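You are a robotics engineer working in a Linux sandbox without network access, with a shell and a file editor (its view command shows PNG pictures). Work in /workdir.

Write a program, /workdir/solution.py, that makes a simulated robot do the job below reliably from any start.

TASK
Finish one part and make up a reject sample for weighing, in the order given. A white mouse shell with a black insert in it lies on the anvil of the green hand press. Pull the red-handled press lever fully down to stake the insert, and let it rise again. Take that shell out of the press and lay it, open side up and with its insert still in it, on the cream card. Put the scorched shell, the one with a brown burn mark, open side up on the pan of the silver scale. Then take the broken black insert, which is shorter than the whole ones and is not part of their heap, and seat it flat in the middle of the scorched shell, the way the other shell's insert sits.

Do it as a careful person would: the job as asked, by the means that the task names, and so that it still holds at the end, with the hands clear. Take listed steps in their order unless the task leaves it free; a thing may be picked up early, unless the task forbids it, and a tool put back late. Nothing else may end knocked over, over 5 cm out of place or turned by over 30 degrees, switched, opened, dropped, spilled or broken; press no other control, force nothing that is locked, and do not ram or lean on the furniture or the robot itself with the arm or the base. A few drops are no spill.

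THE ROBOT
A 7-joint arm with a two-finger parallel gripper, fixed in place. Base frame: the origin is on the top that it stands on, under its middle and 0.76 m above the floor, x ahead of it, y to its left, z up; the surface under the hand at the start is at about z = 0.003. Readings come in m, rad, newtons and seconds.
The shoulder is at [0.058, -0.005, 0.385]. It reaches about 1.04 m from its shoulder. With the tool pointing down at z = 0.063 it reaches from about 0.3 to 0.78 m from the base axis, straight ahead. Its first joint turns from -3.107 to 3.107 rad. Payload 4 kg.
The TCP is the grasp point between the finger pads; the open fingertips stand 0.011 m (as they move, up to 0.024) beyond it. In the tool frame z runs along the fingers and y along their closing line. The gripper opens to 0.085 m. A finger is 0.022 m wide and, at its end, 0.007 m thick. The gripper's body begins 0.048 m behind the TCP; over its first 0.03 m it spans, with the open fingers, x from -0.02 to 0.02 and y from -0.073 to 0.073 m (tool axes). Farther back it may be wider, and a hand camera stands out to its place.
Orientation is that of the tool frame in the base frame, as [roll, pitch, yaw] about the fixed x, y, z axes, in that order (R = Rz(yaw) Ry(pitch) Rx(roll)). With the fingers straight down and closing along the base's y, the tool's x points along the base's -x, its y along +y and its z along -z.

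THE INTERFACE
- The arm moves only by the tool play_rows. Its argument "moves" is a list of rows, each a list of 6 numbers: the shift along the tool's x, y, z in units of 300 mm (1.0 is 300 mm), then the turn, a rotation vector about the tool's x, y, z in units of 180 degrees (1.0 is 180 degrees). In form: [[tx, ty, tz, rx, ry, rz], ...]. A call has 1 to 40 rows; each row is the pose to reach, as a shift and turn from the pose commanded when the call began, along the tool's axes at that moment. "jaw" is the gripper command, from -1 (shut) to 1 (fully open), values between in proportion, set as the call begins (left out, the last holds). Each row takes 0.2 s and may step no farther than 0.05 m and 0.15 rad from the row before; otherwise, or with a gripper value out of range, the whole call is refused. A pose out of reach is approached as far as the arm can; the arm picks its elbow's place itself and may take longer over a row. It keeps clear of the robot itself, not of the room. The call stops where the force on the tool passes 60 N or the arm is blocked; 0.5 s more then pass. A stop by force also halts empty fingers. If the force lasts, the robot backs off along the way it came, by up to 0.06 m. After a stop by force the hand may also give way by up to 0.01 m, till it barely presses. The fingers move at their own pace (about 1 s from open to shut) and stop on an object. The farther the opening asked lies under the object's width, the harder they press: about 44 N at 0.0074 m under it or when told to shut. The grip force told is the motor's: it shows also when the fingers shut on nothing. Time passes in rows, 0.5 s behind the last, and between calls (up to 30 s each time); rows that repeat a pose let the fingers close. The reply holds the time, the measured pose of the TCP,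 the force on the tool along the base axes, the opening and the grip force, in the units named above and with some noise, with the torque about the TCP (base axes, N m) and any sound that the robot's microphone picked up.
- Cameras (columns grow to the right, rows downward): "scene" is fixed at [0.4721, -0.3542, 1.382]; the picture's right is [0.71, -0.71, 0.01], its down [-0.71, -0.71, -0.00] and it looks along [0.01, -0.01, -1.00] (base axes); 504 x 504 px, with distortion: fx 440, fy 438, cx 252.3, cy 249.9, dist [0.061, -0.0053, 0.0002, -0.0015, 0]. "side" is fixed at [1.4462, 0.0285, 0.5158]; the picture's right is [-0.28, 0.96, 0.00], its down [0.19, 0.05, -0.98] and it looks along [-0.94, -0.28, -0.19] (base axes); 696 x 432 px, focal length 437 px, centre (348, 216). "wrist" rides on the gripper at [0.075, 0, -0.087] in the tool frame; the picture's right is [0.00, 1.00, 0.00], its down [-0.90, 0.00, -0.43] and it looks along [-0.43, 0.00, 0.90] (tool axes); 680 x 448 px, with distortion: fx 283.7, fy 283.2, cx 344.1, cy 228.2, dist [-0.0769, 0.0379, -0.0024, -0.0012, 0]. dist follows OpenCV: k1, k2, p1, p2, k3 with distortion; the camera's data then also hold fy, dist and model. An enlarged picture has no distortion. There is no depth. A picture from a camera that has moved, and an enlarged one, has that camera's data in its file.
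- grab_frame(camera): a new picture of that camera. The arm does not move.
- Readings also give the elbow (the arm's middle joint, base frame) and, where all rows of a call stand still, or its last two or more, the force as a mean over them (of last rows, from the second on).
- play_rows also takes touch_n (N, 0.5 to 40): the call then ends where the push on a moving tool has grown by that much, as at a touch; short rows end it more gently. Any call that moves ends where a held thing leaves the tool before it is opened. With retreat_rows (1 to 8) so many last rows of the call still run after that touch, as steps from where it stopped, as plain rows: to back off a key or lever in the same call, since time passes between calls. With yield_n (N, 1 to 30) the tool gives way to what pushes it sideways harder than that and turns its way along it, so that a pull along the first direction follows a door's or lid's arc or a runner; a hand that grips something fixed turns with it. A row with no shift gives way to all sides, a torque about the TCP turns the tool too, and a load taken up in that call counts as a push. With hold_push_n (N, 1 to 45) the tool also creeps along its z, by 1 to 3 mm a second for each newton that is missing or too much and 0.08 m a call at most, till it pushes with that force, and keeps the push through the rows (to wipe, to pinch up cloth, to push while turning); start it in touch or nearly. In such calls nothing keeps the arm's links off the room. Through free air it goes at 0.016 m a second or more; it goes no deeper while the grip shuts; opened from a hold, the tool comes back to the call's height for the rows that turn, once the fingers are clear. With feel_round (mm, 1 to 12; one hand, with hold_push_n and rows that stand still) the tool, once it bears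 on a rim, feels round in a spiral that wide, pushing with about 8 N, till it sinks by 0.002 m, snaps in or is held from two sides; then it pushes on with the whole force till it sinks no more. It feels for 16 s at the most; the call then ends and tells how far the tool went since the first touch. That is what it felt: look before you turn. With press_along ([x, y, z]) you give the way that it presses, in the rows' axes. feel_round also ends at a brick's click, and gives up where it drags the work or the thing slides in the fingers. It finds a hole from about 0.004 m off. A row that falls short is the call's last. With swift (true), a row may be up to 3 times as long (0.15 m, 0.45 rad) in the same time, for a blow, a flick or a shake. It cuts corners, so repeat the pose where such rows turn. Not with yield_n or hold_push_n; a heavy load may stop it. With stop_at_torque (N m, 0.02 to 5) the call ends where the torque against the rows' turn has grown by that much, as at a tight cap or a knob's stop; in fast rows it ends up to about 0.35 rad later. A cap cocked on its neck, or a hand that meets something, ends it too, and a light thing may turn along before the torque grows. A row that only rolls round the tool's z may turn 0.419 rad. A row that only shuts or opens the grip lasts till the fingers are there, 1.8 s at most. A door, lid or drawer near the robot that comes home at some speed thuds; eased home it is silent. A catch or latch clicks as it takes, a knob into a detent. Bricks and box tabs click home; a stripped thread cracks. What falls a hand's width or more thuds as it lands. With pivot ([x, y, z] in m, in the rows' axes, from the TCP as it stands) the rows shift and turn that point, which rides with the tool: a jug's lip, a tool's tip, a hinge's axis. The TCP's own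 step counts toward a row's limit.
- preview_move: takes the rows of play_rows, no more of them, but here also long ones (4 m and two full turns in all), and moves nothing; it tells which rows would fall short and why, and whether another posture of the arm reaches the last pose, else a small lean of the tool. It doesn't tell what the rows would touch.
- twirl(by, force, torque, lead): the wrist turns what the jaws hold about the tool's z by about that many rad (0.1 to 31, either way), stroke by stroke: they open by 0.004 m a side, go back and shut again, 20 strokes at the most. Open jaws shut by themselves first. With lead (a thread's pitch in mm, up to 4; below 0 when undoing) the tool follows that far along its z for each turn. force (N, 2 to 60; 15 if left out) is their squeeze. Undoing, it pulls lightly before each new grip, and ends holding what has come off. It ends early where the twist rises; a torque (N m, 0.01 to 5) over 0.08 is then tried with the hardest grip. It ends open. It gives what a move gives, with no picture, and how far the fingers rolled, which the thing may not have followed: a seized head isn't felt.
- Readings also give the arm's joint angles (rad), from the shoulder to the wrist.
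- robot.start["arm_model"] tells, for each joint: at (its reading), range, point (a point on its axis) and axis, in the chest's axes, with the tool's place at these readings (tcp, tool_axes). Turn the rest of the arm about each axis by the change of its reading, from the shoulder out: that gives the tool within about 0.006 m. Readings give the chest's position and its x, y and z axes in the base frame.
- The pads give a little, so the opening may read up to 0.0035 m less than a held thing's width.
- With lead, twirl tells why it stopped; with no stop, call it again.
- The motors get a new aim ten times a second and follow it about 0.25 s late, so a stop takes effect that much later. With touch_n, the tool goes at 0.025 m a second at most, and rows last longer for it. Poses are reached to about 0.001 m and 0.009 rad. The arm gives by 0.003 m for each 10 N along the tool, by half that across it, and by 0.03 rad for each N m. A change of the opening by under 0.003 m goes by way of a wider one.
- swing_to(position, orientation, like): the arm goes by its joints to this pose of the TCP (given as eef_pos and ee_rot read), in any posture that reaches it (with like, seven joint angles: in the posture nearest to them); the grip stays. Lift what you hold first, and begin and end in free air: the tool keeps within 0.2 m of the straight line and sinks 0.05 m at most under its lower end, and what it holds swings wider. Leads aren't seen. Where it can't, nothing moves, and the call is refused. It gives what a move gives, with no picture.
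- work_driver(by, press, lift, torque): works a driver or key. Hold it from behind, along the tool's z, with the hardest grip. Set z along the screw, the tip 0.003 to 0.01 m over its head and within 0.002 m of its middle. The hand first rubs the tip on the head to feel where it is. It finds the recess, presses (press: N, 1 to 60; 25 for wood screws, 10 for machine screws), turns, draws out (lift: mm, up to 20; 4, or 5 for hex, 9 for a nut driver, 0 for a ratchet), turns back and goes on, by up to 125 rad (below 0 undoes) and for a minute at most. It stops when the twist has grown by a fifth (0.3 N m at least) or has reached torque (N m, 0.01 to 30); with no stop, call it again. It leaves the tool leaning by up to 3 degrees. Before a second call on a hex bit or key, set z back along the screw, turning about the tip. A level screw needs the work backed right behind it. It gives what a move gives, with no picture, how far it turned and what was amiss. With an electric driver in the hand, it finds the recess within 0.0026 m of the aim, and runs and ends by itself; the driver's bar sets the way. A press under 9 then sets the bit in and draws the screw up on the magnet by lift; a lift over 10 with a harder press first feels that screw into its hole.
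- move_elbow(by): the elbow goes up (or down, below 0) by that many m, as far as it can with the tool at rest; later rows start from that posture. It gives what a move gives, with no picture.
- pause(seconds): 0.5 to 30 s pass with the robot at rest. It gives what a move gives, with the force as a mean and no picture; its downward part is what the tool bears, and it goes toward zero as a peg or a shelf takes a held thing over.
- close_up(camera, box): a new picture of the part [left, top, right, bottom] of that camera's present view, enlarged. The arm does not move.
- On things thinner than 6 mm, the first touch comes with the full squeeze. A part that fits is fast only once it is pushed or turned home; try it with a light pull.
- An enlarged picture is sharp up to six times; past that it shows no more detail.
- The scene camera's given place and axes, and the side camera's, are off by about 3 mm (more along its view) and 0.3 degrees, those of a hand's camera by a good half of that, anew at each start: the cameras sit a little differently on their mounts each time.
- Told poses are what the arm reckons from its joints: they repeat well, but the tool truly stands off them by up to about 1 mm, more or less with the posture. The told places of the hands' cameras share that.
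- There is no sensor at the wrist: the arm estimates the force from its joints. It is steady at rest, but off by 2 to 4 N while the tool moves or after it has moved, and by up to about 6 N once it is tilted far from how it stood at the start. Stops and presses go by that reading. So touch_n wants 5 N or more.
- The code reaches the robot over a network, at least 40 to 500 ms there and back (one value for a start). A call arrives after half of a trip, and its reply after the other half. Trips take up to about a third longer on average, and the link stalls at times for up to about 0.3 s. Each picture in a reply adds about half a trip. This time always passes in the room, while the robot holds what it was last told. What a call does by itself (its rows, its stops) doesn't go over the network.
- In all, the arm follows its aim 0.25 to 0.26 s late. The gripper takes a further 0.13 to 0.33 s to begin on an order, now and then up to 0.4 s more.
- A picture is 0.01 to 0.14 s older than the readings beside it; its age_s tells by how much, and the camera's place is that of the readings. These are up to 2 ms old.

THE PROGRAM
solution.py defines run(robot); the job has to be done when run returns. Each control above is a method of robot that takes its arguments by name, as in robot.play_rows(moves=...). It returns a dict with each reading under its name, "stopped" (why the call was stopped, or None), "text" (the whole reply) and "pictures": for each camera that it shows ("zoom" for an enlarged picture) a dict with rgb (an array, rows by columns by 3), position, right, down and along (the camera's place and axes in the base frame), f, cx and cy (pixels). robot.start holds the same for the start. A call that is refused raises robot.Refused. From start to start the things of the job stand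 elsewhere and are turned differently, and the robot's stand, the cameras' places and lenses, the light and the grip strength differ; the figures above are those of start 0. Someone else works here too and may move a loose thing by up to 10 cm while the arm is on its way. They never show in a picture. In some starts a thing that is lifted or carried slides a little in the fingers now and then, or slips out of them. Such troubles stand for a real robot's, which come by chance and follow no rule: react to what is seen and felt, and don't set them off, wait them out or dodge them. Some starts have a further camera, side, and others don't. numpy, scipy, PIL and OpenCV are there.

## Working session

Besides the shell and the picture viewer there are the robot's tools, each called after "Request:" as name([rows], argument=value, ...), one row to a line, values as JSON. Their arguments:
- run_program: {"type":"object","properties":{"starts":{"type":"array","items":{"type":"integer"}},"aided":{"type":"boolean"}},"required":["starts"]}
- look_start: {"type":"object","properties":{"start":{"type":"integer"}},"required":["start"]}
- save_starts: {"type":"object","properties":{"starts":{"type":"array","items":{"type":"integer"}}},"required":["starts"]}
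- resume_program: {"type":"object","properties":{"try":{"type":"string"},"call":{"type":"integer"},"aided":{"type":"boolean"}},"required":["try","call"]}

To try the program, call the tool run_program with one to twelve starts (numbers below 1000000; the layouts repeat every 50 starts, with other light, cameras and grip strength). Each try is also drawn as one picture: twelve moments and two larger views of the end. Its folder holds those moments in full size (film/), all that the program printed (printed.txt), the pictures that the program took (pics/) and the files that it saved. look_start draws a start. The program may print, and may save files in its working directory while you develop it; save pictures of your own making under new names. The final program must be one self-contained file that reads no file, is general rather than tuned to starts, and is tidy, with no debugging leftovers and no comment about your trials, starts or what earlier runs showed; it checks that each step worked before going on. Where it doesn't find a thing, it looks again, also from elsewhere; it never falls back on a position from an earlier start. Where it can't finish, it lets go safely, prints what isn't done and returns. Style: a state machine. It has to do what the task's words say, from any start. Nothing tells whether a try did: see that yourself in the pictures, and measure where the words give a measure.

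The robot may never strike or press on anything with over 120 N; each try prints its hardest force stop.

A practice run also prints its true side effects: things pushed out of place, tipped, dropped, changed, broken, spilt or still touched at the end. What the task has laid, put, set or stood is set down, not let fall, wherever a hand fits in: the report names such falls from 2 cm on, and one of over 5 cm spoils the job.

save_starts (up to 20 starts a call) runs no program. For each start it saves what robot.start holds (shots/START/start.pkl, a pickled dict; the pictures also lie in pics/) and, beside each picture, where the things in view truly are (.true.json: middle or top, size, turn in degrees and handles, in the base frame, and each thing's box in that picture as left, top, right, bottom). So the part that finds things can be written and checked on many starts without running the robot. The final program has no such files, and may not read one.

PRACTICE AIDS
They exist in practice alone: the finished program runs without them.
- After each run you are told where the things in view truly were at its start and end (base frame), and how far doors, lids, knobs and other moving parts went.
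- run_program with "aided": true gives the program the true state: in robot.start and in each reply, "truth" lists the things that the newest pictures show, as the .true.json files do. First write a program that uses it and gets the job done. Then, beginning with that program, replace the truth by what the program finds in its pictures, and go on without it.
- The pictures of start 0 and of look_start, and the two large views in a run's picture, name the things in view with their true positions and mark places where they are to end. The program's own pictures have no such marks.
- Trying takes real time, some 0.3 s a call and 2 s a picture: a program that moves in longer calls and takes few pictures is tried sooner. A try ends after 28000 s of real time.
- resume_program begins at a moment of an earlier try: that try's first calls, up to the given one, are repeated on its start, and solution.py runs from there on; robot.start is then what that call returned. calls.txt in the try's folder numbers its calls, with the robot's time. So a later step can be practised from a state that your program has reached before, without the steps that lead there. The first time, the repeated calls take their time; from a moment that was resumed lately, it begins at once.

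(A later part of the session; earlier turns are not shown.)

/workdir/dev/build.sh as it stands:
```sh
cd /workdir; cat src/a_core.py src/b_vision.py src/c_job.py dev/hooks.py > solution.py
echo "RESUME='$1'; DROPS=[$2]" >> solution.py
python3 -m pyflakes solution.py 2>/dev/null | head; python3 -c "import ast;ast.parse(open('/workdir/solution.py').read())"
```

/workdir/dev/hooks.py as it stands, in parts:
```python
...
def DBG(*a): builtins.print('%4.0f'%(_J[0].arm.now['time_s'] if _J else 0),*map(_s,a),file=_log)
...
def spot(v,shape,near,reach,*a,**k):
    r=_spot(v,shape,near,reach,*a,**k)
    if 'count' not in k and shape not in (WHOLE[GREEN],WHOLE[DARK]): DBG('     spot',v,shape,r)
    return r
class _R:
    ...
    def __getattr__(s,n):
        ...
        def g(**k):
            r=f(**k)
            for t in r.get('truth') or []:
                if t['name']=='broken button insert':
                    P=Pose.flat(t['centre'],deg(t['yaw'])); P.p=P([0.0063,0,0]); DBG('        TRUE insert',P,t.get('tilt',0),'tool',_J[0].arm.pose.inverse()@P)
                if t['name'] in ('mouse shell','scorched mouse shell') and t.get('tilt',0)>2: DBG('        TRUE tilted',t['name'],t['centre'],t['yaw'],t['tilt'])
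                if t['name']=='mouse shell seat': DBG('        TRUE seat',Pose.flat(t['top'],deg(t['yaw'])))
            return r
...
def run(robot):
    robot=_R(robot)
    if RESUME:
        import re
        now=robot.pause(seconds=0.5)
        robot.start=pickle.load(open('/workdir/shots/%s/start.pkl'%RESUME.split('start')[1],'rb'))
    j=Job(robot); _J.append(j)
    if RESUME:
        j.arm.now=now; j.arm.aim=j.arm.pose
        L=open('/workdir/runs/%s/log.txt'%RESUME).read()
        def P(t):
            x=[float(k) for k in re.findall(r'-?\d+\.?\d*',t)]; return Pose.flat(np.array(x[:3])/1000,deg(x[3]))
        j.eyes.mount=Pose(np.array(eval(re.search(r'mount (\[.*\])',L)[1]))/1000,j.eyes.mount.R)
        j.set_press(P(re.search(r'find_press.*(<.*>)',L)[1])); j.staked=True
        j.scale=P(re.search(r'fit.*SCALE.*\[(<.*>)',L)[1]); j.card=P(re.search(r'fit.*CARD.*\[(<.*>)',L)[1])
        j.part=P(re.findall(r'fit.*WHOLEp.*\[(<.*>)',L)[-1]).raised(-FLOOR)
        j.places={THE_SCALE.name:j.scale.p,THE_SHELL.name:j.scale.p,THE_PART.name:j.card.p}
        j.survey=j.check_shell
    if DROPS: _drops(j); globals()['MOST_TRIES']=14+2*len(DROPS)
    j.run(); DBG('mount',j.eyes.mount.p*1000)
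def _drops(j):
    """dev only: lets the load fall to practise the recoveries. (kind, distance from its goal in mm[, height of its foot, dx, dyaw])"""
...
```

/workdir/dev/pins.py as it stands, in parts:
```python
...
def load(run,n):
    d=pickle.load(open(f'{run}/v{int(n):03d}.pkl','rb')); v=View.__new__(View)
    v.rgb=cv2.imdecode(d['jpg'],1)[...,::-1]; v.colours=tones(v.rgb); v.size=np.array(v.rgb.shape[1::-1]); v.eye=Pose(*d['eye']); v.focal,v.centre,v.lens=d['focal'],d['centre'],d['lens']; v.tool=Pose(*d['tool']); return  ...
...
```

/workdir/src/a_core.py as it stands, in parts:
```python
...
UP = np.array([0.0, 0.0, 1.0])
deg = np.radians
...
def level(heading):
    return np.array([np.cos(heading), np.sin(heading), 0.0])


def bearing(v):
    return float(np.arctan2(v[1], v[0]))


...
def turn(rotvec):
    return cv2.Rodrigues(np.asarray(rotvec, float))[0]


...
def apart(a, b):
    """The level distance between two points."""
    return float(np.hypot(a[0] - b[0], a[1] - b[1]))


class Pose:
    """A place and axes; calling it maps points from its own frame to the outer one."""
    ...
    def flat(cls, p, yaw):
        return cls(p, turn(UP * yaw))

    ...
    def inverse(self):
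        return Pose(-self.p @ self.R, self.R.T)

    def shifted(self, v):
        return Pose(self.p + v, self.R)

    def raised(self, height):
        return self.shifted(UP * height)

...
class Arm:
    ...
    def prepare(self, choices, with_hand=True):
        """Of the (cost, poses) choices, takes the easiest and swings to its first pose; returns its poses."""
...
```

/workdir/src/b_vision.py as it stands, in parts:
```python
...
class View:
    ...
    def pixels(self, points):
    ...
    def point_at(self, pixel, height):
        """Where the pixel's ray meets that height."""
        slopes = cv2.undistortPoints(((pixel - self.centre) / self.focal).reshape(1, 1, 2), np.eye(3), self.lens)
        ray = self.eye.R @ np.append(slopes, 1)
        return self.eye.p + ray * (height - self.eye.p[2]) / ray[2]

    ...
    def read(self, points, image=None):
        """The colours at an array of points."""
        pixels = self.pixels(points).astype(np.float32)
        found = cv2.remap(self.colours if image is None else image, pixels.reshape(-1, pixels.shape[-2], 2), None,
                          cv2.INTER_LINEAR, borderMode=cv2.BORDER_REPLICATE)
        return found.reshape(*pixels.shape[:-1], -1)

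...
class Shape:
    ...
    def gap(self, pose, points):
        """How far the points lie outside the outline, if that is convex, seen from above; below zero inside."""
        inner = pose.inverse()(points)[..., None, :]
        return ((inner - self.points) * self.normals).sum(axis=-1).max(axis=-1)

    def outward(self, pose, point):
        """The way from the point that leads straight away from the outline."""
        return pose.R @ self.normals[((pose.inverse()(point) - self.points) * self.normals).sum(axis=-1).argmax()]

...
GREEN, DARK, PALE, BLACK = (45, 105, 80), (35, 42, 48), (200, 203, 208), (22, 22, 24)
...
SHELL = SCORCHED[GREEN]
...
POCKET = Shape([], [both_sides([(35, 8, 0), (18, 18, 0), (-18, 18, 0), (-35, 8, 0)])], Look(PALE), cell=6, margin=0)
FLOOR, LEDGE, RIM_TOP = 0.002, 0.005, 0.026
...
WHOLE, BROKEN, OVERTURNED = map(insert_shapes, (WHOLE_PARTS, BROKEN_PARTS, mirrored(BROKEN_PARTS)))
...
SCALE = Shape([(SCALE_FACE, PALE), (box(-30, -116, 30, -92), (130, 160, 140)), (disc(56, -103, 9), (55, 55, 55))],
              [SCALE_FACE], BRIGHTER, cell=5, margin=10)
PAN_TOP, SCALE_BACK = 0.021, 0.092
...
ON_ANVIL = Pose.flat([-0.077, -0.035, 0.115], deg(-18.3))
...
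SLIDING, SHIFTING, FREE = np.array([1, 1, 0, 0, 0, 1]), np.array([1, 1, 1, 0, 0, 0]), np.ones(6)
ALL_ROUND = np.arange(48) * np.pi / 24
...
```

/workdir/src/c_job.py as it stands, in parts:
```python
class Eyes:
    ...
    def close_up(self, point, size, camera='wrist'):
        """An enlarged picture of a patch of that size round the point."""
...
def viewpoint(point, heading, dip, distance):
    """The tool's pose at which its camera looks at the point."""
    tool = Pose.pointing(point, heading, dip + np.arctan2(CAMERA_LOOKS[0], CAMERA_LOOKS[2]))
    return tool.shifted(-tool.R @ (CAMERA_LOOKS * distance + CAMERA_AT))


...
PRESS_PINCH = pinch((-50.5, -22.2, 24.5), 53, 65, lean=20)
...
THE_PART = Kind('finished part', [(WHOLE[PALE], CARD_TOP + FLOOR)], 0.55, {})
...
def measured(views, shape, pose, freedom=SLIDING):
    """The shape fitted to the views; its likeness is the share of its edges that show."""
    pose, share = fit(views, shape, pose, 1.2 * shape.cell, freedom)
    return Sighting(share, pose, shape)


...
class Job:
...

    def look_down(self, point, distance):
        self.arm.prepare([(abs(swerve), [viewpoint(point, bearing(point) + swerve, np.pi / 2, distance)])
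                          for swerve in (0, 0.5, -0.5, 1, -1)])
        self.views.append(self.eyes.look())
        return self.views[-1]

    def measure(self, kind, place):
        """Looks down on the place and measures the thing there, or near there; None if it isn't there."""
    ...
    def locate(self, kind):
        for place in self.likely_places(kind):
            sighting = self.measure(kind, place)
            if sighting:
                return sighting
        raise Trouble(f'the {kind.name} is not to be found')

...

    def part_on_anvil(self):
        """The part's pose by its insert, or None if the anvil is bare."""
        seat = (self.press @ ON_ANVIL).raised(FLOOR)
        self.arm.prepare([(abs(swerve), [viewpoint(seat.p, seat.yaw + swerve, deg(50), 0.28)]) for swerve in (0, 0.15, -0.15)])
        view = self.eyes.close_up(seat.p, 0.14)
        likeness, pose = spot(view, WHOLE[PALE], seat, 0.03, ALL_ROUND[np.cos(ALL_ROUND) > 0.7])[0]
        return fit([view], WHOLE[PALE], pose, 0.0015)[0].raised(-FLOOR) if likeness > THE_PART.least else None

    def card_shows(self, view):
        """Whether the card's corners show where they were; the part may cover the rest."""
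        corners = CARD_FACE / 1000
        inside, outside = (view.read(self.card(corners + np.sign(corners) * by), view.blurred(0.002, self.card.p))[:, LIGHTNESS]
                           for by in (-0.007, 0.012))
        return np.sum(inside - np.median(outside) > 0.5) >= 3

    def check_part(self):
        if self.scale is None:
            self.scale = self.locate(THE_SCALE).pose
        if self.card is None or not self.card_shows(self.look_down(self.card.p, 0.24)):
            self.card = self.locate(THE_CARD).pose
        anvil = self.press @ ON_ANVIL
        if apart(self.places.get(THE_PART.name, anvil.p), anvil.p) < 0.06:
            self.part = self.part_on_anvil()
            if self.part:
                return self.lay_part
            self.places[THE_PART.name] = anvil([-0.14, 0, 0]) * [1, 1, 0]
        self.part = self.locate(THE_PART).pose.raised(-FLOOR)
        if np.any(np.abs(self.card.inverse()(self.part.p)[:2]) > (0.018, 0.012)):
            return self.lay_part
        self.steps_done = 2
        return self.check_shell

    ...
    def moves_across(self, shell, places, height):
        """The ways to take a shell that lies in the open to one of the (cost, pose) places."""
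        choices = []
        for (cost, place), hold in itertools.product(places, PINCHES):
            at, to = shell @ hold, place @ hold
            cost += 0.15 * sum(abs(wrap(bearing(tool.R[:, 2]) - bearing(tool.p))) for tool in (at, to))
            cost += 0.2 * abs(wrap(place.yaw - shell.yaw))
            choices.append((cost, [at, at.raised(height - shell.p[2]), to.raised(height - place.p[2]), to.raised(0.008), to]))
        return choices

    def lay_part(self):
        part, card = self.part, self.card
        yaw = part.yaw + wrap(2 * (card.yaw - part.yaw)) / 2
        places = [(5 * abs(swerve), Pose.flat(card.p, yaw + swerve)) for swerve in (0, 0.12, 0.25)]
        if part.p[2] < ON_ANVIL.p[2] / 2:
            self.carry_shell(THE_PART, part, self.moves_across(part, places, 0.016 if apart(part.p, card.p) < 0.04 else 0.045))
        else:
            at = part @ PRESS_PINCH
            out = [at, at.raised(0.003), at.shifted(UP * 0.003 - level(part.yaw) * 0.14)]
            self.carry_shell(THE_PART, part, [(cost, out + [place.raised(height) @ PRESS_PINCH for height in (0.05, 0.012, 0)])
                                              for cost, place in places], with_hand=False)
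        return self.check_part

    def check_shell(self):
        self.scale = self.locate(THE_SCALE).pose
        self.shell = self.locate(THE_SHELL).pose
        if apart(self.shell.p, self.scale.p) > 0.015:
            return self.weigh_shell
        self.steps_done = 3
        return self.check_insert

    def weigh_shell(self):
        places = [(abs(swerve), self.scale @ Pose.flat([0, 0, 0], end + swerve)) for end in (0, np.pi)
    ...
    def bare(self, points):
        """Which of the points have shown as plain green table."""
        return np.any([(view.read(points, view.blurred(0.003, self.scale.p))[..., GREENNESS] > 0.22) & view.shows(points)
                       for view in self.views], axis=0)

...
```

View /workdir/runs/026_start11/film.png

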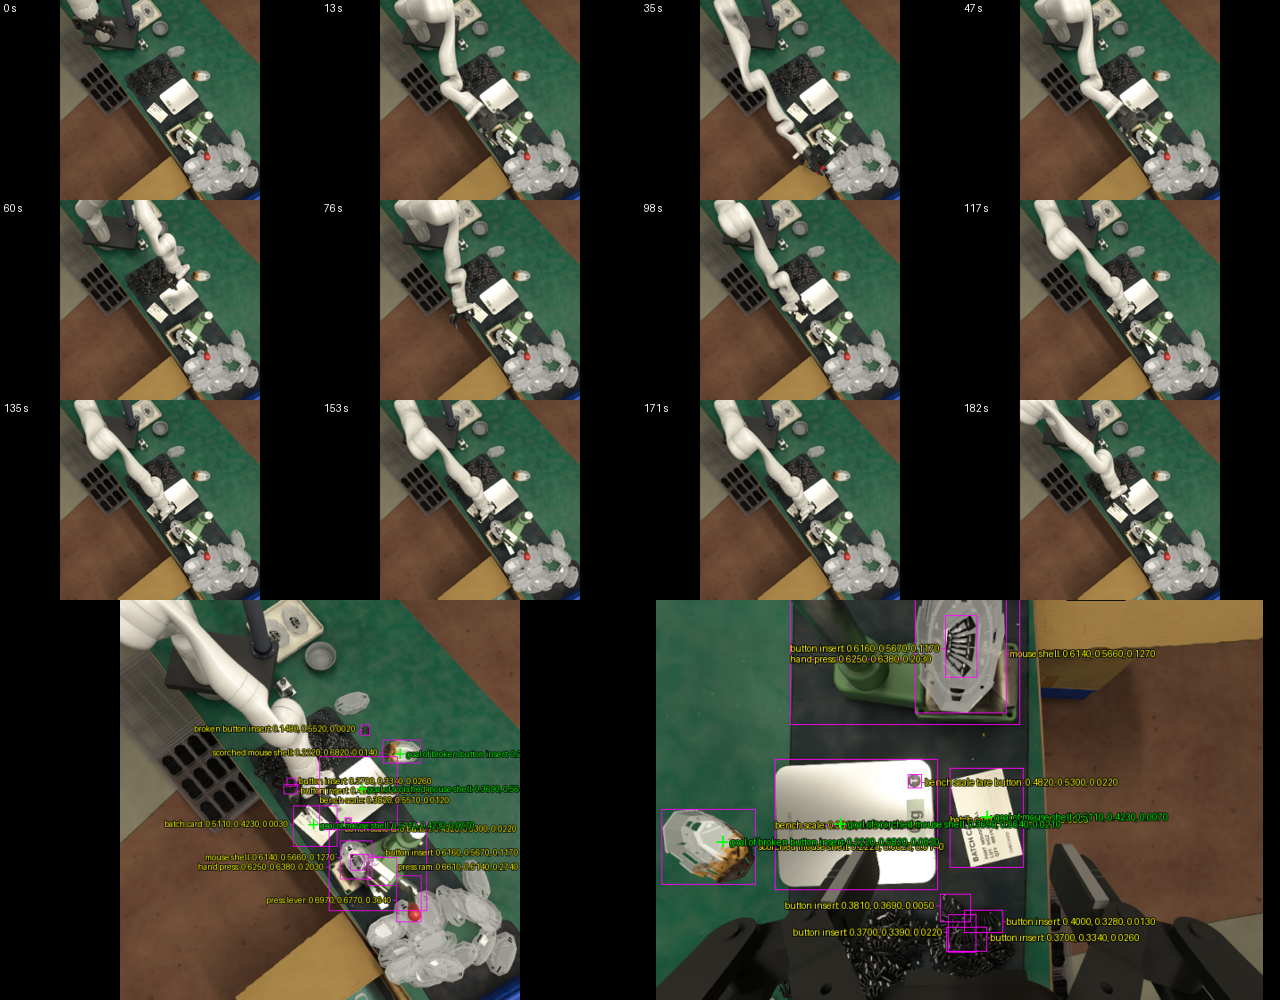

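```bash
cd /workdir && python3 - <<'E'
p='src/c_job.py'; s=open(p).read()
s=s.replace('''    def look_down(self, point, distance):
        self.arm.prepare([(abs(swerve), [viewpoint(point, bearing(point) + swerve, np.pi / 2, distance)])
                          for swerve in (0, 0.5, -0.5, 1, -1)])
''','''    def look_down(self, point, distance, dips=(90, 65)):
        self.arm.prepare([(abs(swerve) + 0.2 * (dips[0] - dip), [viewpoint(point, bearing(point) + swerve, deg(dip), distance)])
                          for swerve in (0, 0.5, -0.5, 1, -1) for dip in dips])
''')
a=s.index("    def part_on_anvil(self):"); b=s.index("    def card_shows(")
s=s[:a]+'''    def part_on_anvil(self):
        """The part's pose by its insert, anywhere from under the ram to the anvil's front; None if the anvil is bare."""
        seat = (self.press @ ON_ANVIL).raised(FLOOR)
        self.arm.prepare([(abs(swerve), [viewpoint(seat.p, seat.yaw + swerve, deg(50), 0.28)]) for swerve in (0, 0.15, -0.15)])
        for out in (0, 0.05, 0.1):
            near = seat @ Pose.flat([-out, 0, -0.002 * (out > 0)], 0)
            view = self.eyes.close_up(near.p, 0.14)
            likeness, pose = spot(view, WHOLE[PALE], near, 0.03, ALL_ROUND[np.cos(ALL_ROUND) > 0.7])[0]
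            if likeness > THE_PART.least:
                return measured([view], WHOLE[PALE], pose).pose.raised(-FLOOR)
        return None

'''+s[b:]
a=s.index("        anvil = self.press @ ON_ANVIL\n"); b=s.index("        if np.any(np.abs(self.card.inverse()(self.part.p)")
s=s[:a]+'''        anvil = self.press @ ON_ANVIL
        last = self.places.get(THE_PART.name, anvil.p)
        found = apart(last, anvil.p) > 0.15 and self.measure(THE_PART, last)
        self.part = found.pose.raised(-FLOOR) if found else self.part_on_anvil()
        if self.part is None:
            self.places[THE_PART.name] = anvil([-0.17, 0, 0]) * [1, 1, 0]
            self.part = self.locate(THE_PART).pose.raised(-FLOOR)
'''+s[b:]
s=s.replace('''            at = part @ PRESS_PINCH
            out = [at, at.raised(0.003), at.shifted(UP * 0.003 - level(part.yaw) * 0.14)]
''','''            at, rest = part @ PRESS_PINCH, 0.14 + (self.press @ ON_ANVIL).inverse()(part.p)[0]
            out = [at, at.raised(0.003), at.shifted(UP * 0.003 - level(part.yaw) * rest)]
''')
s=s.replace('''        if apart(self.shell.p, self.scale.p) > 0.015:
            return self.weigh_shell
''','''        if apart(self.shell.p, self.scale.p) > 0.015:
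            gaps = SCALE.gap(self.scale, self.shell(SHELL.points))
            if gaps.min() < 0 < gaps.max():
                self.shell = self.leaning_shell()
            return self.weigh_shell
''')
s=s.replace('''    def check_shell(self):''','''    def leaning_shell(self):
        """The pose of the scorched shell where it may lie aslant, across the scale's edge."""
        views = [self.views[-1], self.look_down(self.shell.p, 0.22, dips=(55,))]
        pixel, axis = views[0].pixels(self.shell.p + UP * RIM_TOP), np.cross(UP, SCALE.outward(self.scale, self.shell.p))
        guesses = [Pose(views[0].point_at(pixel, height + RIM_TOP), turn(axis * deg(tilt)) @ self.shell.R) @ Pose.flat(-UP * RIM_TOP, 0)
                   for height, tilt in ((0, 0), (0.008, 15), (0.008, 30), (0.016, 15), (0.016, 30), (PAN_TOP, 0))]
        return max((measured(views, SHELL, guess, FREE) for guess in guesses), key=by_likeness).pose

    def check_shell(self):''')
s=s.replace("choices.append((cost, [at, at.raised(height - shell.p[2]), to.raised","choices.append((cost, [at, at.raised(height - shell(POCKET.points)[:, 2].min()), to.raised")
open(p,'w').write(s)

p='dev/hooks.py'; s=open(p).read()
s=s.replace("    if DROPS: _drops(j)","""    if DROPS and isinstance(DROPS[0],dict):
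        n=next(n for n in DROPS[0] if np.allclose(pickle.load(open('/workdir/shots/%d/start.pkl'%n,'rb'))['pictures']['scene']['position'],robot.start['pictures']['scene']['position']))
        D=DROPS[0][n]; DROPS[:]=D
        if all(d[0]!='i' for d in D):
            def check_insert(): return None
            j.check_insert=check_insert
    if DROPS: _drops(j)""")
s=s.replace("if t['name'] in ('mouse shell','scorched mouse shell') and t.get('tilt',0)>2: DBG('        TRUE tilted',t['name'],t['centre'],t['yaw'],t['tilt'])",
"if t['name'] in ('mouse shell','scorched mouse shell') and (t.get('tilt',0)>2 or _P) and t.get('tilt',0)!=177: DBG('        TRUE tilted',t['name'],t['centre'],t['yaw'],t.get('tilt',0))")
open(p,'w').write(s)
E
ls shots | tr '\n' ' '; sh dev/build.sh "" "{3:[('p',170),('s',130),('s',90)],4:[('p',130),('s',120),('s',80)],5:[('p',110),('s',110)],6:[('p',90),('s',100)],7:[('p',70),('s',90)],9:[('p',45),('s',115)],10:[('p',25),('s',105)],12:[('p',145),('p',100),('s',95)]}"
```

```text
0 1 10 11 12 13 14 15 16 17 18 19 2 20 21 22 23 24 25 26 27 28 29 3 30 31 32 33 34 35 36 37 38 39 4 5 6 7 8 9 
```

Request:
run_program(starts=[3,4,5,6,7,9,10,12], aided=true)

```text
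start 3: the program ran to its end; ended at 296 s after 185 calls; force stops 0; side effects: none; picture: runs/034_start3/film.png
truly, at the start (base frame, m): press lever middle [0.642, -0.661, 0.364], turned to -0.0 degrees (shut 0.0, open 110.0); mouse shell middle [0.572, -0.63, 0.129], turned -49.0 degrees; batch card middle [0.389, -0.488, 0.003], turned -45.0 degrees; scorched mouse shell middle [0.658, -0.244, 0.014], turned 143.0 degrees; bench scale pan top [0.529, -0.334, 0.021], turned -45.0 degrees; broken button insert middle [0.624, -0.072, 0.002], turned -60.0 degrees; mouse shell seat top [0.658, -0.244, 0.002], turned 143.0 degrees
truly, at the end (base frame, m): press lever middle [0.642, -0.661, 0.364], turned to -0.0 degrees (shut 0.0, open 110.0); mouse shell middle [0.501, -0.539, 0.032], turned -31.0 degrees; batch card middle [0.389, -0.488, 0.003], turned -45.0 degrees; scorched mouse shell middle [0.658, -0.244, 0.014], turned 143.0 degrees; bench scale pan top [0.529, -0.334, 0.021], turned -45.0 degrees; broken button insert middle [0.624, -0.072, 0.002], turned -60.0 degrees; mouse shell seat top [0.658, -0.244, 0.002], turned 143.0 degrees; press ram middle [0.579, -0.625, 0.274], slid to 0.0 (shut 0.0, open 0.031); hand press middle [0.603, -0.589, 0.203], turned -45.0 degrees; plastic crumb middle [0.47, -0.559, 0.004], turned -45.0 degrees; button insert middle [0.503, -0.542, 0.022], turned -34.0 degrees; bench scale tare button middle [0.494, -0.446, 0.022], slid to -0.0 (shut 0.0, open 0.002); button insert middle [0.293, -0.364, 0.013], turned -136.0 degrees; button insert middle [0.299, -0.335, 0.026], turned -131.0 degrees; button insert middle [0.334, -0.346, 0.005], turned 2.0 degrees; button insert middle [0.291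, -0.354, 0.007], turned -143.0 degrees
truly, parts that move: press lever turns from 0 (shut) to 110 (open) degrees: -0 at the start, -0 to 105.1 on the way, -0 at the end; press ram slides from 0 (shut) to 31 (open) mm: 0 at the start, 0 to 29.2 on the way, 0 at the end; bench scale tare button slides from 0 (shut) to 2 (open) mm: -0 at the start, -0 to -0 on the way, -0 at the end
89 lay_part: TEST DROP p 170 []
158 lay_part: the finished part has moved
204 lay_part: the finished part has moved
246 lay_part: the finished part has moved
287 lay_part: the finished part has moved
296 Not done: laying the part on the card, putting the scorched shell on t

start 4: the program ran to its end; ended at 591 s after 239 calls; force stops 0; side effects: none; picture: runs/034_start4/film.png
truly, at the start (base frame, m): press lever middle [0.571, -0.59, 0.364], turned to -0.0 degrees (shut 0.0, open 110.0); mouse shell middle [0.501, -0.56, 0.129], turned -49.0 degrees; batch card middle [0.302, -0.4, 0.003], turned 141.0 degrees; scorched mouse shell middle [0.572, -0.107, 0.014], turned -109.0 degrees; bench scale pan top [0.458, -0.263, 0.021], turned -45.0 degrees; broken button insert middle [0.52, 0.009, 0.002], turned -162.0 degrees; mouse shell seat top [0.572, -0.107, 0.002], turned -109.0 degrees
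truly, at the end (base frame, m): press lever middle [0.571, -0.59, 0.364], turned to -0.0 degrees (shut 0.0, open 110.0); mouse shell middle [0.304, -0.405, 0.018], turned -43.0 degrees; batch card middle [0.302, -0.4, 0.003], turned 142.0 degrees; scorched mouse shell middle [0.51, -0.199, 0.035], turned -76.0 degrees; bench scale pan top [0.458, -0.263, 0.021], turned -45.0 degrees; broken button insert middle [0.52, 0.009, 0.002], turned -162.0 degrees; mouse shell seat top [0.51, -0.199, 0.023], turned -76.0 degrees
truly, parts that move: press lever turns from 0 (shut) to 110 (open) degrees: -0 at the start, -0 to 105.3 on the way, -0 at the end; press ram slides from 0 (shut) to 31 (open) mm: 0 at the start, 0 to 29.3 on the way, 0 at the end; bench scale tare button slides from 0 (shut) to 2 (open) mm: -0 at the start, -0 to -0 on the way, -0 at the end
104 lay_part: TEST DROP p 130 []
222 weigh_shell: TEST DROP s 120 []
295 weigh_shell: TEST DROP s 80 []
440 check_shell: the scorched shell is not to be found
576 check_shell: the scorched shell is not to be found
591 Not done: putting the scorched shell on the scale, seating the broken

start 5: the program ran to its end; ended at 257 s after 148 calls; force stops 0; side effects: shell was dropped, not set down; picture: runs/034_start5/film.png
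truly, at the start (base frame, m): press lever middle [0.571, -0.59, 0.364], turned to -0.0 degrees (shut 0.0, open 110.0); mouse shell middle [0.501, -0.559, 0.129], turned -49.0 degrees; batch card middle [0.318, -0.417, 0.003], turned -45.0 degrees; scorched mouse shell middle [0.594, -0.141, 0.014], turned -45.0 degrees; bench scale pan top [0.458, -0.263, 0.021], turned -45.0 degrees; broken button insert middle [0.528, -0.043, 0.002], turned 20.0 degrees; mouse shell seat top [0.594, -0.141, 0.002], turned -45.0 degrees
truly, at the end (base frame, m): press lever middle [0.571, -0.59, 0.364], turned to -0.0 degrees (shut 0.0, open 110.0); mouse shell middle [0.41, -0.449, 0.025], turned -57.0 degrees; batch card middle [0.318, -0.417, 0.003], turned -45.0 degrees; scorched mouse shell middle [0.594, -0.141, 0.014], turned -45.0 degrees; bench scale pan top [0.458, -0.263, 0.021], turned -45.0 degrees; broken button insert middle [0.528, -0.043, 0.002], turned 20.0 degrees; mouse shell seat top [0.594, -0.141, 0.002], turned -45.0 degrees; button insert middle [0.222, -0.293, 0.013], turned -136.0 degrees; button insert middle [0.228, -0.264, 0.026], turned -131.0 degrees; plastic crumb middle [0.387, -0.453, 0.004], turned 55.0 degrees; button insert middle [0.233, -0.263, 0.022], turned 105.0 degrees; button insert middle [0.411, -0.45, 0.015], turned -59.0 degrees; bench scale tare button middle [0.424, -0.375, 0.022], slid to -0.0 (shut 0.0, open 0.002); button insert middle [0.194, -0.278, 0.018], turned -16.0 degrees; button insert middle [0.22, -0.283, 0.007], turned -143.0 degrees; button insert middle [0.263, -0.275, 0.005], turned 2.0 degrees
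truly, parts that move: press lever turns from 0 (shut) to 110 (open) degrees: -0 at the start, -0 to 105.3 on the way, -0 at the end; press ram slides from 0 (shut) to 31 (open) mm: 0 at the start, 0 to 29.3 on the way, 0 at the end; bench scale tare button slides from 0 (shut) to 2 (open) mm: -0 at the start, -0 to -0 on the way, -0 at the end
96 lay_part: TEST DROP p 110 []
129 lay_part: the finished part has moved
168 lay_part: the finished part has moved
208 lay_part: the finished part has moved
248 lay_part: the finished part has moved
257 Not done: laying the part on the card, putting the scorched shell on t

start 6: the program ran to its end; ended at 432 s after 201 calls; force stops 0; side effects: scorched shell tipped; crumb tipped; picture: runs/034_start6/film.png
truly, at the start (base frame, m): press lever middle [0.606, -0.625, 0.364], turned to -0.0 degrees (shut 0.0, open 110.0); mouse shell middle [0.537, -0.595, 0.129], turned -49.0 degrees; batch card middle [0.354, -0.452, 0.003], turned -45.0 degrees; scorched mouse shell middle [0.602, -0.088, 0.014], turned -18.0 degrees; bench scale pan top [0.494, -0.298, 0.021], turned -45.0 degrees; broken button insert middle [0.491, 0.105, 0.002], turned -43.0 degrees; mouse shell seat top [0.602, -0.088, 0.002], turned -18.0 degrees
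truly, at the end (base frame, m): press lever middle [0.606, -0.625, 0.364], turned to -0.0 degrees (shut 0.0, open 110.0); mouse shell middle [0.354, -0.455, 0.018], turned -45.0 degrees; batch card middle [0.354, -0.452, 0.003], turned -45.0 degrees; scorched mouse shell middle [0.547, -0.193, 0.023], turned -48.0 degrees; bench scale pan top [0.494, -0.298, 0.021], turned -45.0 degrees; broken button insert middle [0.491, 0.105, 0.002], turned -43.0 degrees; mouse shell seat top [0.541, -0.199, 0.014], turned -48.0 degrees
truly, parts that move: press lever turns from 0 (shut) to 110 (open) degrees: -0 at the start, -0 to 105.3 on the way, -0 at the end; press ram slides from 0 (shut) to 31 (open) mm: 0 at the start, 0 to 29.3 on the way, 0 at the end; bench scale tare button slides from 0 (shut) to 2 (open) mm: -0 at the start, -0 to -0 on the way, -0 at the end
90 lay_part: TEST DROP p 90 []
188 weigh_shell: TEST DROP s 100 []
301 check_shell: the scorched shell is not to be found
420 check_shell: the scorched shell is not to be found
432 Not done: putting the scorched shell on the scale, seating the broken

start 7: the program ran to its end; ended at 344 s after 188 calls; force stops 0; side effects: none; picture: runs/034_start7/film.png
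truly, at the start (base frame, m): press lever middle [0.606, -0.625, 0.364], turned to -0.0 degrees (shut 0.0, open 110.0); mouse shell middle [0.537, -0.595, 0.129], turned -49.0 degrees; batch card middle [0.354, -0.452, 0.003], turned -45.0 degrees; scorched mouse shell middle [0.603, -0.162, 0.014], turned 158.0 degrees; bench scale pan top [0.494, -0.298, 0.021], turned -45.0 degrees; broken button insert middle [0.516, -0.081, 0.002], turned 147.0 degrees; mouse shell seat top [0.603, -0.162, 0.002], turned 158.0 degrees
truly, at the end (base frame, m): press lever middle [0.606, -0.625, 0.364], turned to -0.0 degrees (shut 0.0, open 110.0); mouse shell middle [0.355, -0.453, 0.018], turned -46.0 degrees; batch card middle [0.354, -0.452, 0.003], turned -45.0 degrees; scorched mouse shell middle [0.493, -0.297, 0.035], turned 137.0 degrees; bench scale pan top [0.494, -0.298, 0.021], turned -45.0 degrees; broken button insert middle [0.516, -0.081, 0.002], turned 147.0 degrees; mouse shell seat top [0.493, -0.297, 0.023], turned 137.0 degrees; button insert middle [0.345, -0.236, 0.03], turned -126.0 degrees; button insert middle [0.34, -0.224, 0.034], turned -145.0 degrees; bench scale middle [0.481, -0.311, 0.012], turned -45.0 degrees; button insert middle [0.349, -0.224, 0.023], turned -120.0 degrees; button insert middle [0.354, -0.217, 0.02], turned -11.0 degrees; button insert middle [0.412, -0.181, 0.016], turned -156.0 degrees; button insert middle [0.357, -0.234, 0.015], turned -115.0 degrees; button insert middle [0.398, -0.195, 0.01], turned 80.0 degrees; button insert middle [0.329, -0.243, 0.024], turned 72.0 degrees
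truly, parts that move: press lever turns from 0 (shut) to 110 (open) degrees: -0 at the start, -0 to 105.2 on the way, -0 at the end; press ram slides from 0 (shut) to 31 (open) mm: 0 at the start, 0 to 29.3 on the way, 0 at the end; bench scale tare button slides from 0 (shut) to 2 (open) mm: -0 at the start, -0 to -0 on the way, -0 at the end
112 lay_part: TEST DROP p 70 []
187 weigh_shell: the scorched shell has moved
227 weigh_shell: TEST DROP s 90 []
344 Done.

start 9: the program ran to its end; ended at 261 s after 141 calls; force stops 0; side effects: crumb tipped; picture: runs/034_start9/film.png
truly, at the start (base frame, m): press lever middle [0.642, -0.661, 0.364], turned to -0.0 degrees (shut 0.0, open 110.0); mouse shell middle [0.572, -0.63, 0.129], turned -49.0 degrees; batch card middle [0.389, -0.488, 0.003], turned -45.0 degrees; scorched mouse shell middle [0.609, -0.193, 0.014], turned -43.0 degrees; bench scale pan top [0.529, -0.334, 0.021], turned -45.0 degrees; broken button insert middle [0.637, -0.107, 0.002], turned -99.0 degrees; mouse shell seat top [0.609, -0.193, 0.002], turned -43.0 degrees
truly, at the end (base frame, m): press lever middle [0.642, -0.661, 0.364], turned to -0.0 degrees (shut 0.0, open 110.0); mouse shell middle [0.39, -0.489, 0.018], turned -45.0 degrees; batch card middle [0.389, -0.488, 0.003], turned -45.0 degrees; scorched mouse shell middle [0.529, -0.336, 0.035], turned -45.0 degrees; bench scale pan top [0.529, -0.334, 0.021], turned -45.0 degrees; broken button insert middle [0.637, -0.107, 0.002], turned -99.0 degrees; mouse shell seat top [0.529, -0.336, 0.023], turned -45.0 degrees; button insert middle [0.38, -0.272, 0.03], turned -126.0 degrees; button insert middle [0.375, -0.259, 0.034], turned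 -145.0 degrees; bench scale middle [0.516, -0.346, 0.012], turned -45.0 degrees; button insert middle [0.384, -0.259, 0.023], turned -120.0 degrees; button insert middle [0.389, -0.252, 0.02], turned -11.0 degrees; button insert middle [0.447, -0.216, 0.016], turned -156.0 degrees; button insert middle [0.392, -0.27, 0.015], turned -115.0 degrees; button insert middle [0.433, -0.23, 0.01], turned 80.0 degrees; button insert middle [0.364, -0.279, 0.024], turned 72.0 degrees
truly, parts that move: press lever turns from 0 (shut) to 110 (open) degrees: -0 at the start, -0 to 105.1 on the way, -0 at the end; press ram slides from 0 (shut) to 31 (open) mm: 0 at the start, 0 to 29.2 on the way, 0 at the end; bench scale tare button slides from 0 (shut) to 2 (open) mm: -0 at the start, -0 to -0 on the way, -0 at the end
95 lay_part: TEST DROP p 45 []
186 weigh_shell: TEST DROP s 115 []
260 Done.

start 10: the program ran to its end; ended at 270 s after 140 calls; force stops 0; side effects: none; picture: runs/034_start10/film.png
truly, at the start (base frame, m): press lever middle [0.606, -0.626, 0.364], turned to -0.0 degrees (shut 0.0, open 110.0); mouse shell middle [0.536, -0.595, 0.129], turned -49.0 degrees; batch card middle [0.354, -0.453, 0.003], turned -45.0 degrees; scorched mouse shell middle [0.58, -0.099, 0.014], turned -131.0 degrees; bench scale pan top [0.494, -0.298, 0.021], turned -45.0 degrees; broken button insert middle [0.498, -0.066, 0.002], turned -141.0 degrees; mouse shell seat top [0.58, -0.099, 0.002], turned -131.0 degrees
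truly, at the end (base frame, m): press lever middle [0.606, -0.626, 0.364], turned to -0.0 degrees (shut 0.0, open 110.0); mouse shell middle [0.355, -0.453, 0.018], turned -46.0 degrees; batch card middle [0.354, -0.452, 0.003], turned -45.0 degrees; scorched mouse shell middle [0.496, -0.301, 0.035], turned 138.0 degrees; bench scale pan top [0.494, -0.298, 0.021], turned -45.0 degrees; broken button insert middle [0.498, -0.066, 0.002], turned -141.0 degrees; mouse shell seat top [0.496, -0.301, 0.023], turned 138.0 degrees; button insert middle [0.345, -0.236, 0.03], turned -126.0 degrees; button insert middle [0.34, -0.224, 0.034], turned -145.0 degrees; bench scale middle [0.481, -0.311, 0.012], turned -45.0 degrees; button insert middle [0.349, -0.224, 0.023], turned -121.0 degrees; button insert middle [0.354, -0.217, 0.02], turned -11.0 degrees; button insert middle [0.412, -0.181, 0.016], turned -156.0 degrees; button insert middle [0.357, -0.235, 0.015], turned -115.0 degrees; button insert middle [0.397, -0.195, 0.01], turned 80.0 degrees; button insert middle [0.329, -0.243, 0.024], turned 72.0 degrees
truly, parts that move: press lever turns from 0 (shut) to 110 (open) degrees: -0 at the start, -0 to 105.1 on the way, -0 at the end; press ram slides from 0 (shut) to 31 (open) mm: 0 at the start, 0 to 29.2 on the way, 0 at the end; bench scale tare button slides from 0 (shut) to 2 (open) mm: -0 at the start, -0 to -0 on the way, -0 at the end
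95 lay_part: TEST DROP p 25 []
191 weigh_shell: TEST DROP s 105 []
270 Done.

start 12: the program ran to its end; ended at 255 s after 147 calls; force stops 0; side effects: shell was dropped, not set down; picture: runs/034_start12/film.png
truly, at the start (base frame, m): press lever middle [0.642, -0.661, 0.364], turned to -0.0 degrees (shut 0.0, open 110.0); mouse shell middle [0.572, -0.63, 0.129], turned -49.0 degrees; batch card middle [0.367, -0.453, 0.003], turned 132.0 degrees; scorched mouse shell middle [0.656, -0.235, 0.014], turned 144.0 degrees; bench scale pan top [0.529, -0.334, 0.021], turned -45.0 degrees; broken button insert middle [0.585, 0.038, 0.002], turned -127.0 degrees; mouse shell seat top [0.656, -0.235, 0.002], turned 144.0 degrees
truly, at the end (base frame, m): press lever middle [0.642, -0.661, 0.364], turned to -0.0 degrees (shut 0.0, open 110.0); mouse shell middle [0.477, -0.522, 0.025], turned -61.0 degrees; batch card middle [0.367, -0.453, 0.003], turned 132.0 degrees; scorched mouse shell middle [0.656, -0.235, 0.014], turned 144.0 degrees; bench scale pan top [0.529, -0.334, 0.021], turned -45.0 degrees; broken button insert middle [0.585, 0.038, 0.002], turned -127.0 degrees; mouse shell seat top [0.656, -0.235, 0.002], turned 144.0 degrees; button insert middle [0.293, -0.364, 0.013], turned -136.0 degrees; button insert middle [0.299, -0.335, 0.026], turned -131.0 degrees; button insert middle [0.304, -0.334, 0.022], turned 105.0 degrees; button insert middle [0.265, -0.349, 0.018], turned -16.0 degrees; button insert middle [0.291, -0.354, 0.007], turned -143.0 degrees; button insert middle [0.334, -0.346, 0.005], turned 2.0 degrees; bench scale tare button middle [0.494, -0.446, 0.022], slid to -0.0 (shut 0.0, open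 0.002); button insert middle [0.478, -0.523, 0.015], turned -64.0 degrees; plastic crumb middle [0.458, -0.523, 0.004], turned 55.0 degrees
truly, parts that move: press lever turns from 0 (shut) to 110 (open) degrees: -0 at the start, -0 to 105.3 on the way, -0 at the end; press ram slides from 0 (shut) to 31 (open) mm: 0 at the start, 0 to 29.3 on the way, 0 at the end; bench scale tare button slides from 0 (shut) to 2 (open) mm: -0 at the start, -0 to -0 on the way, -0 at the end
109 lay_part: TEST DROP p 145 []
144 lay_part: the finished part has moved
178 lay_part: the finished part has moved
212 lay_part: the finished part has moved
246 lay_part: the finished part has moved
255 Not done: laying the part on the card, putting the scorched shell on t
```

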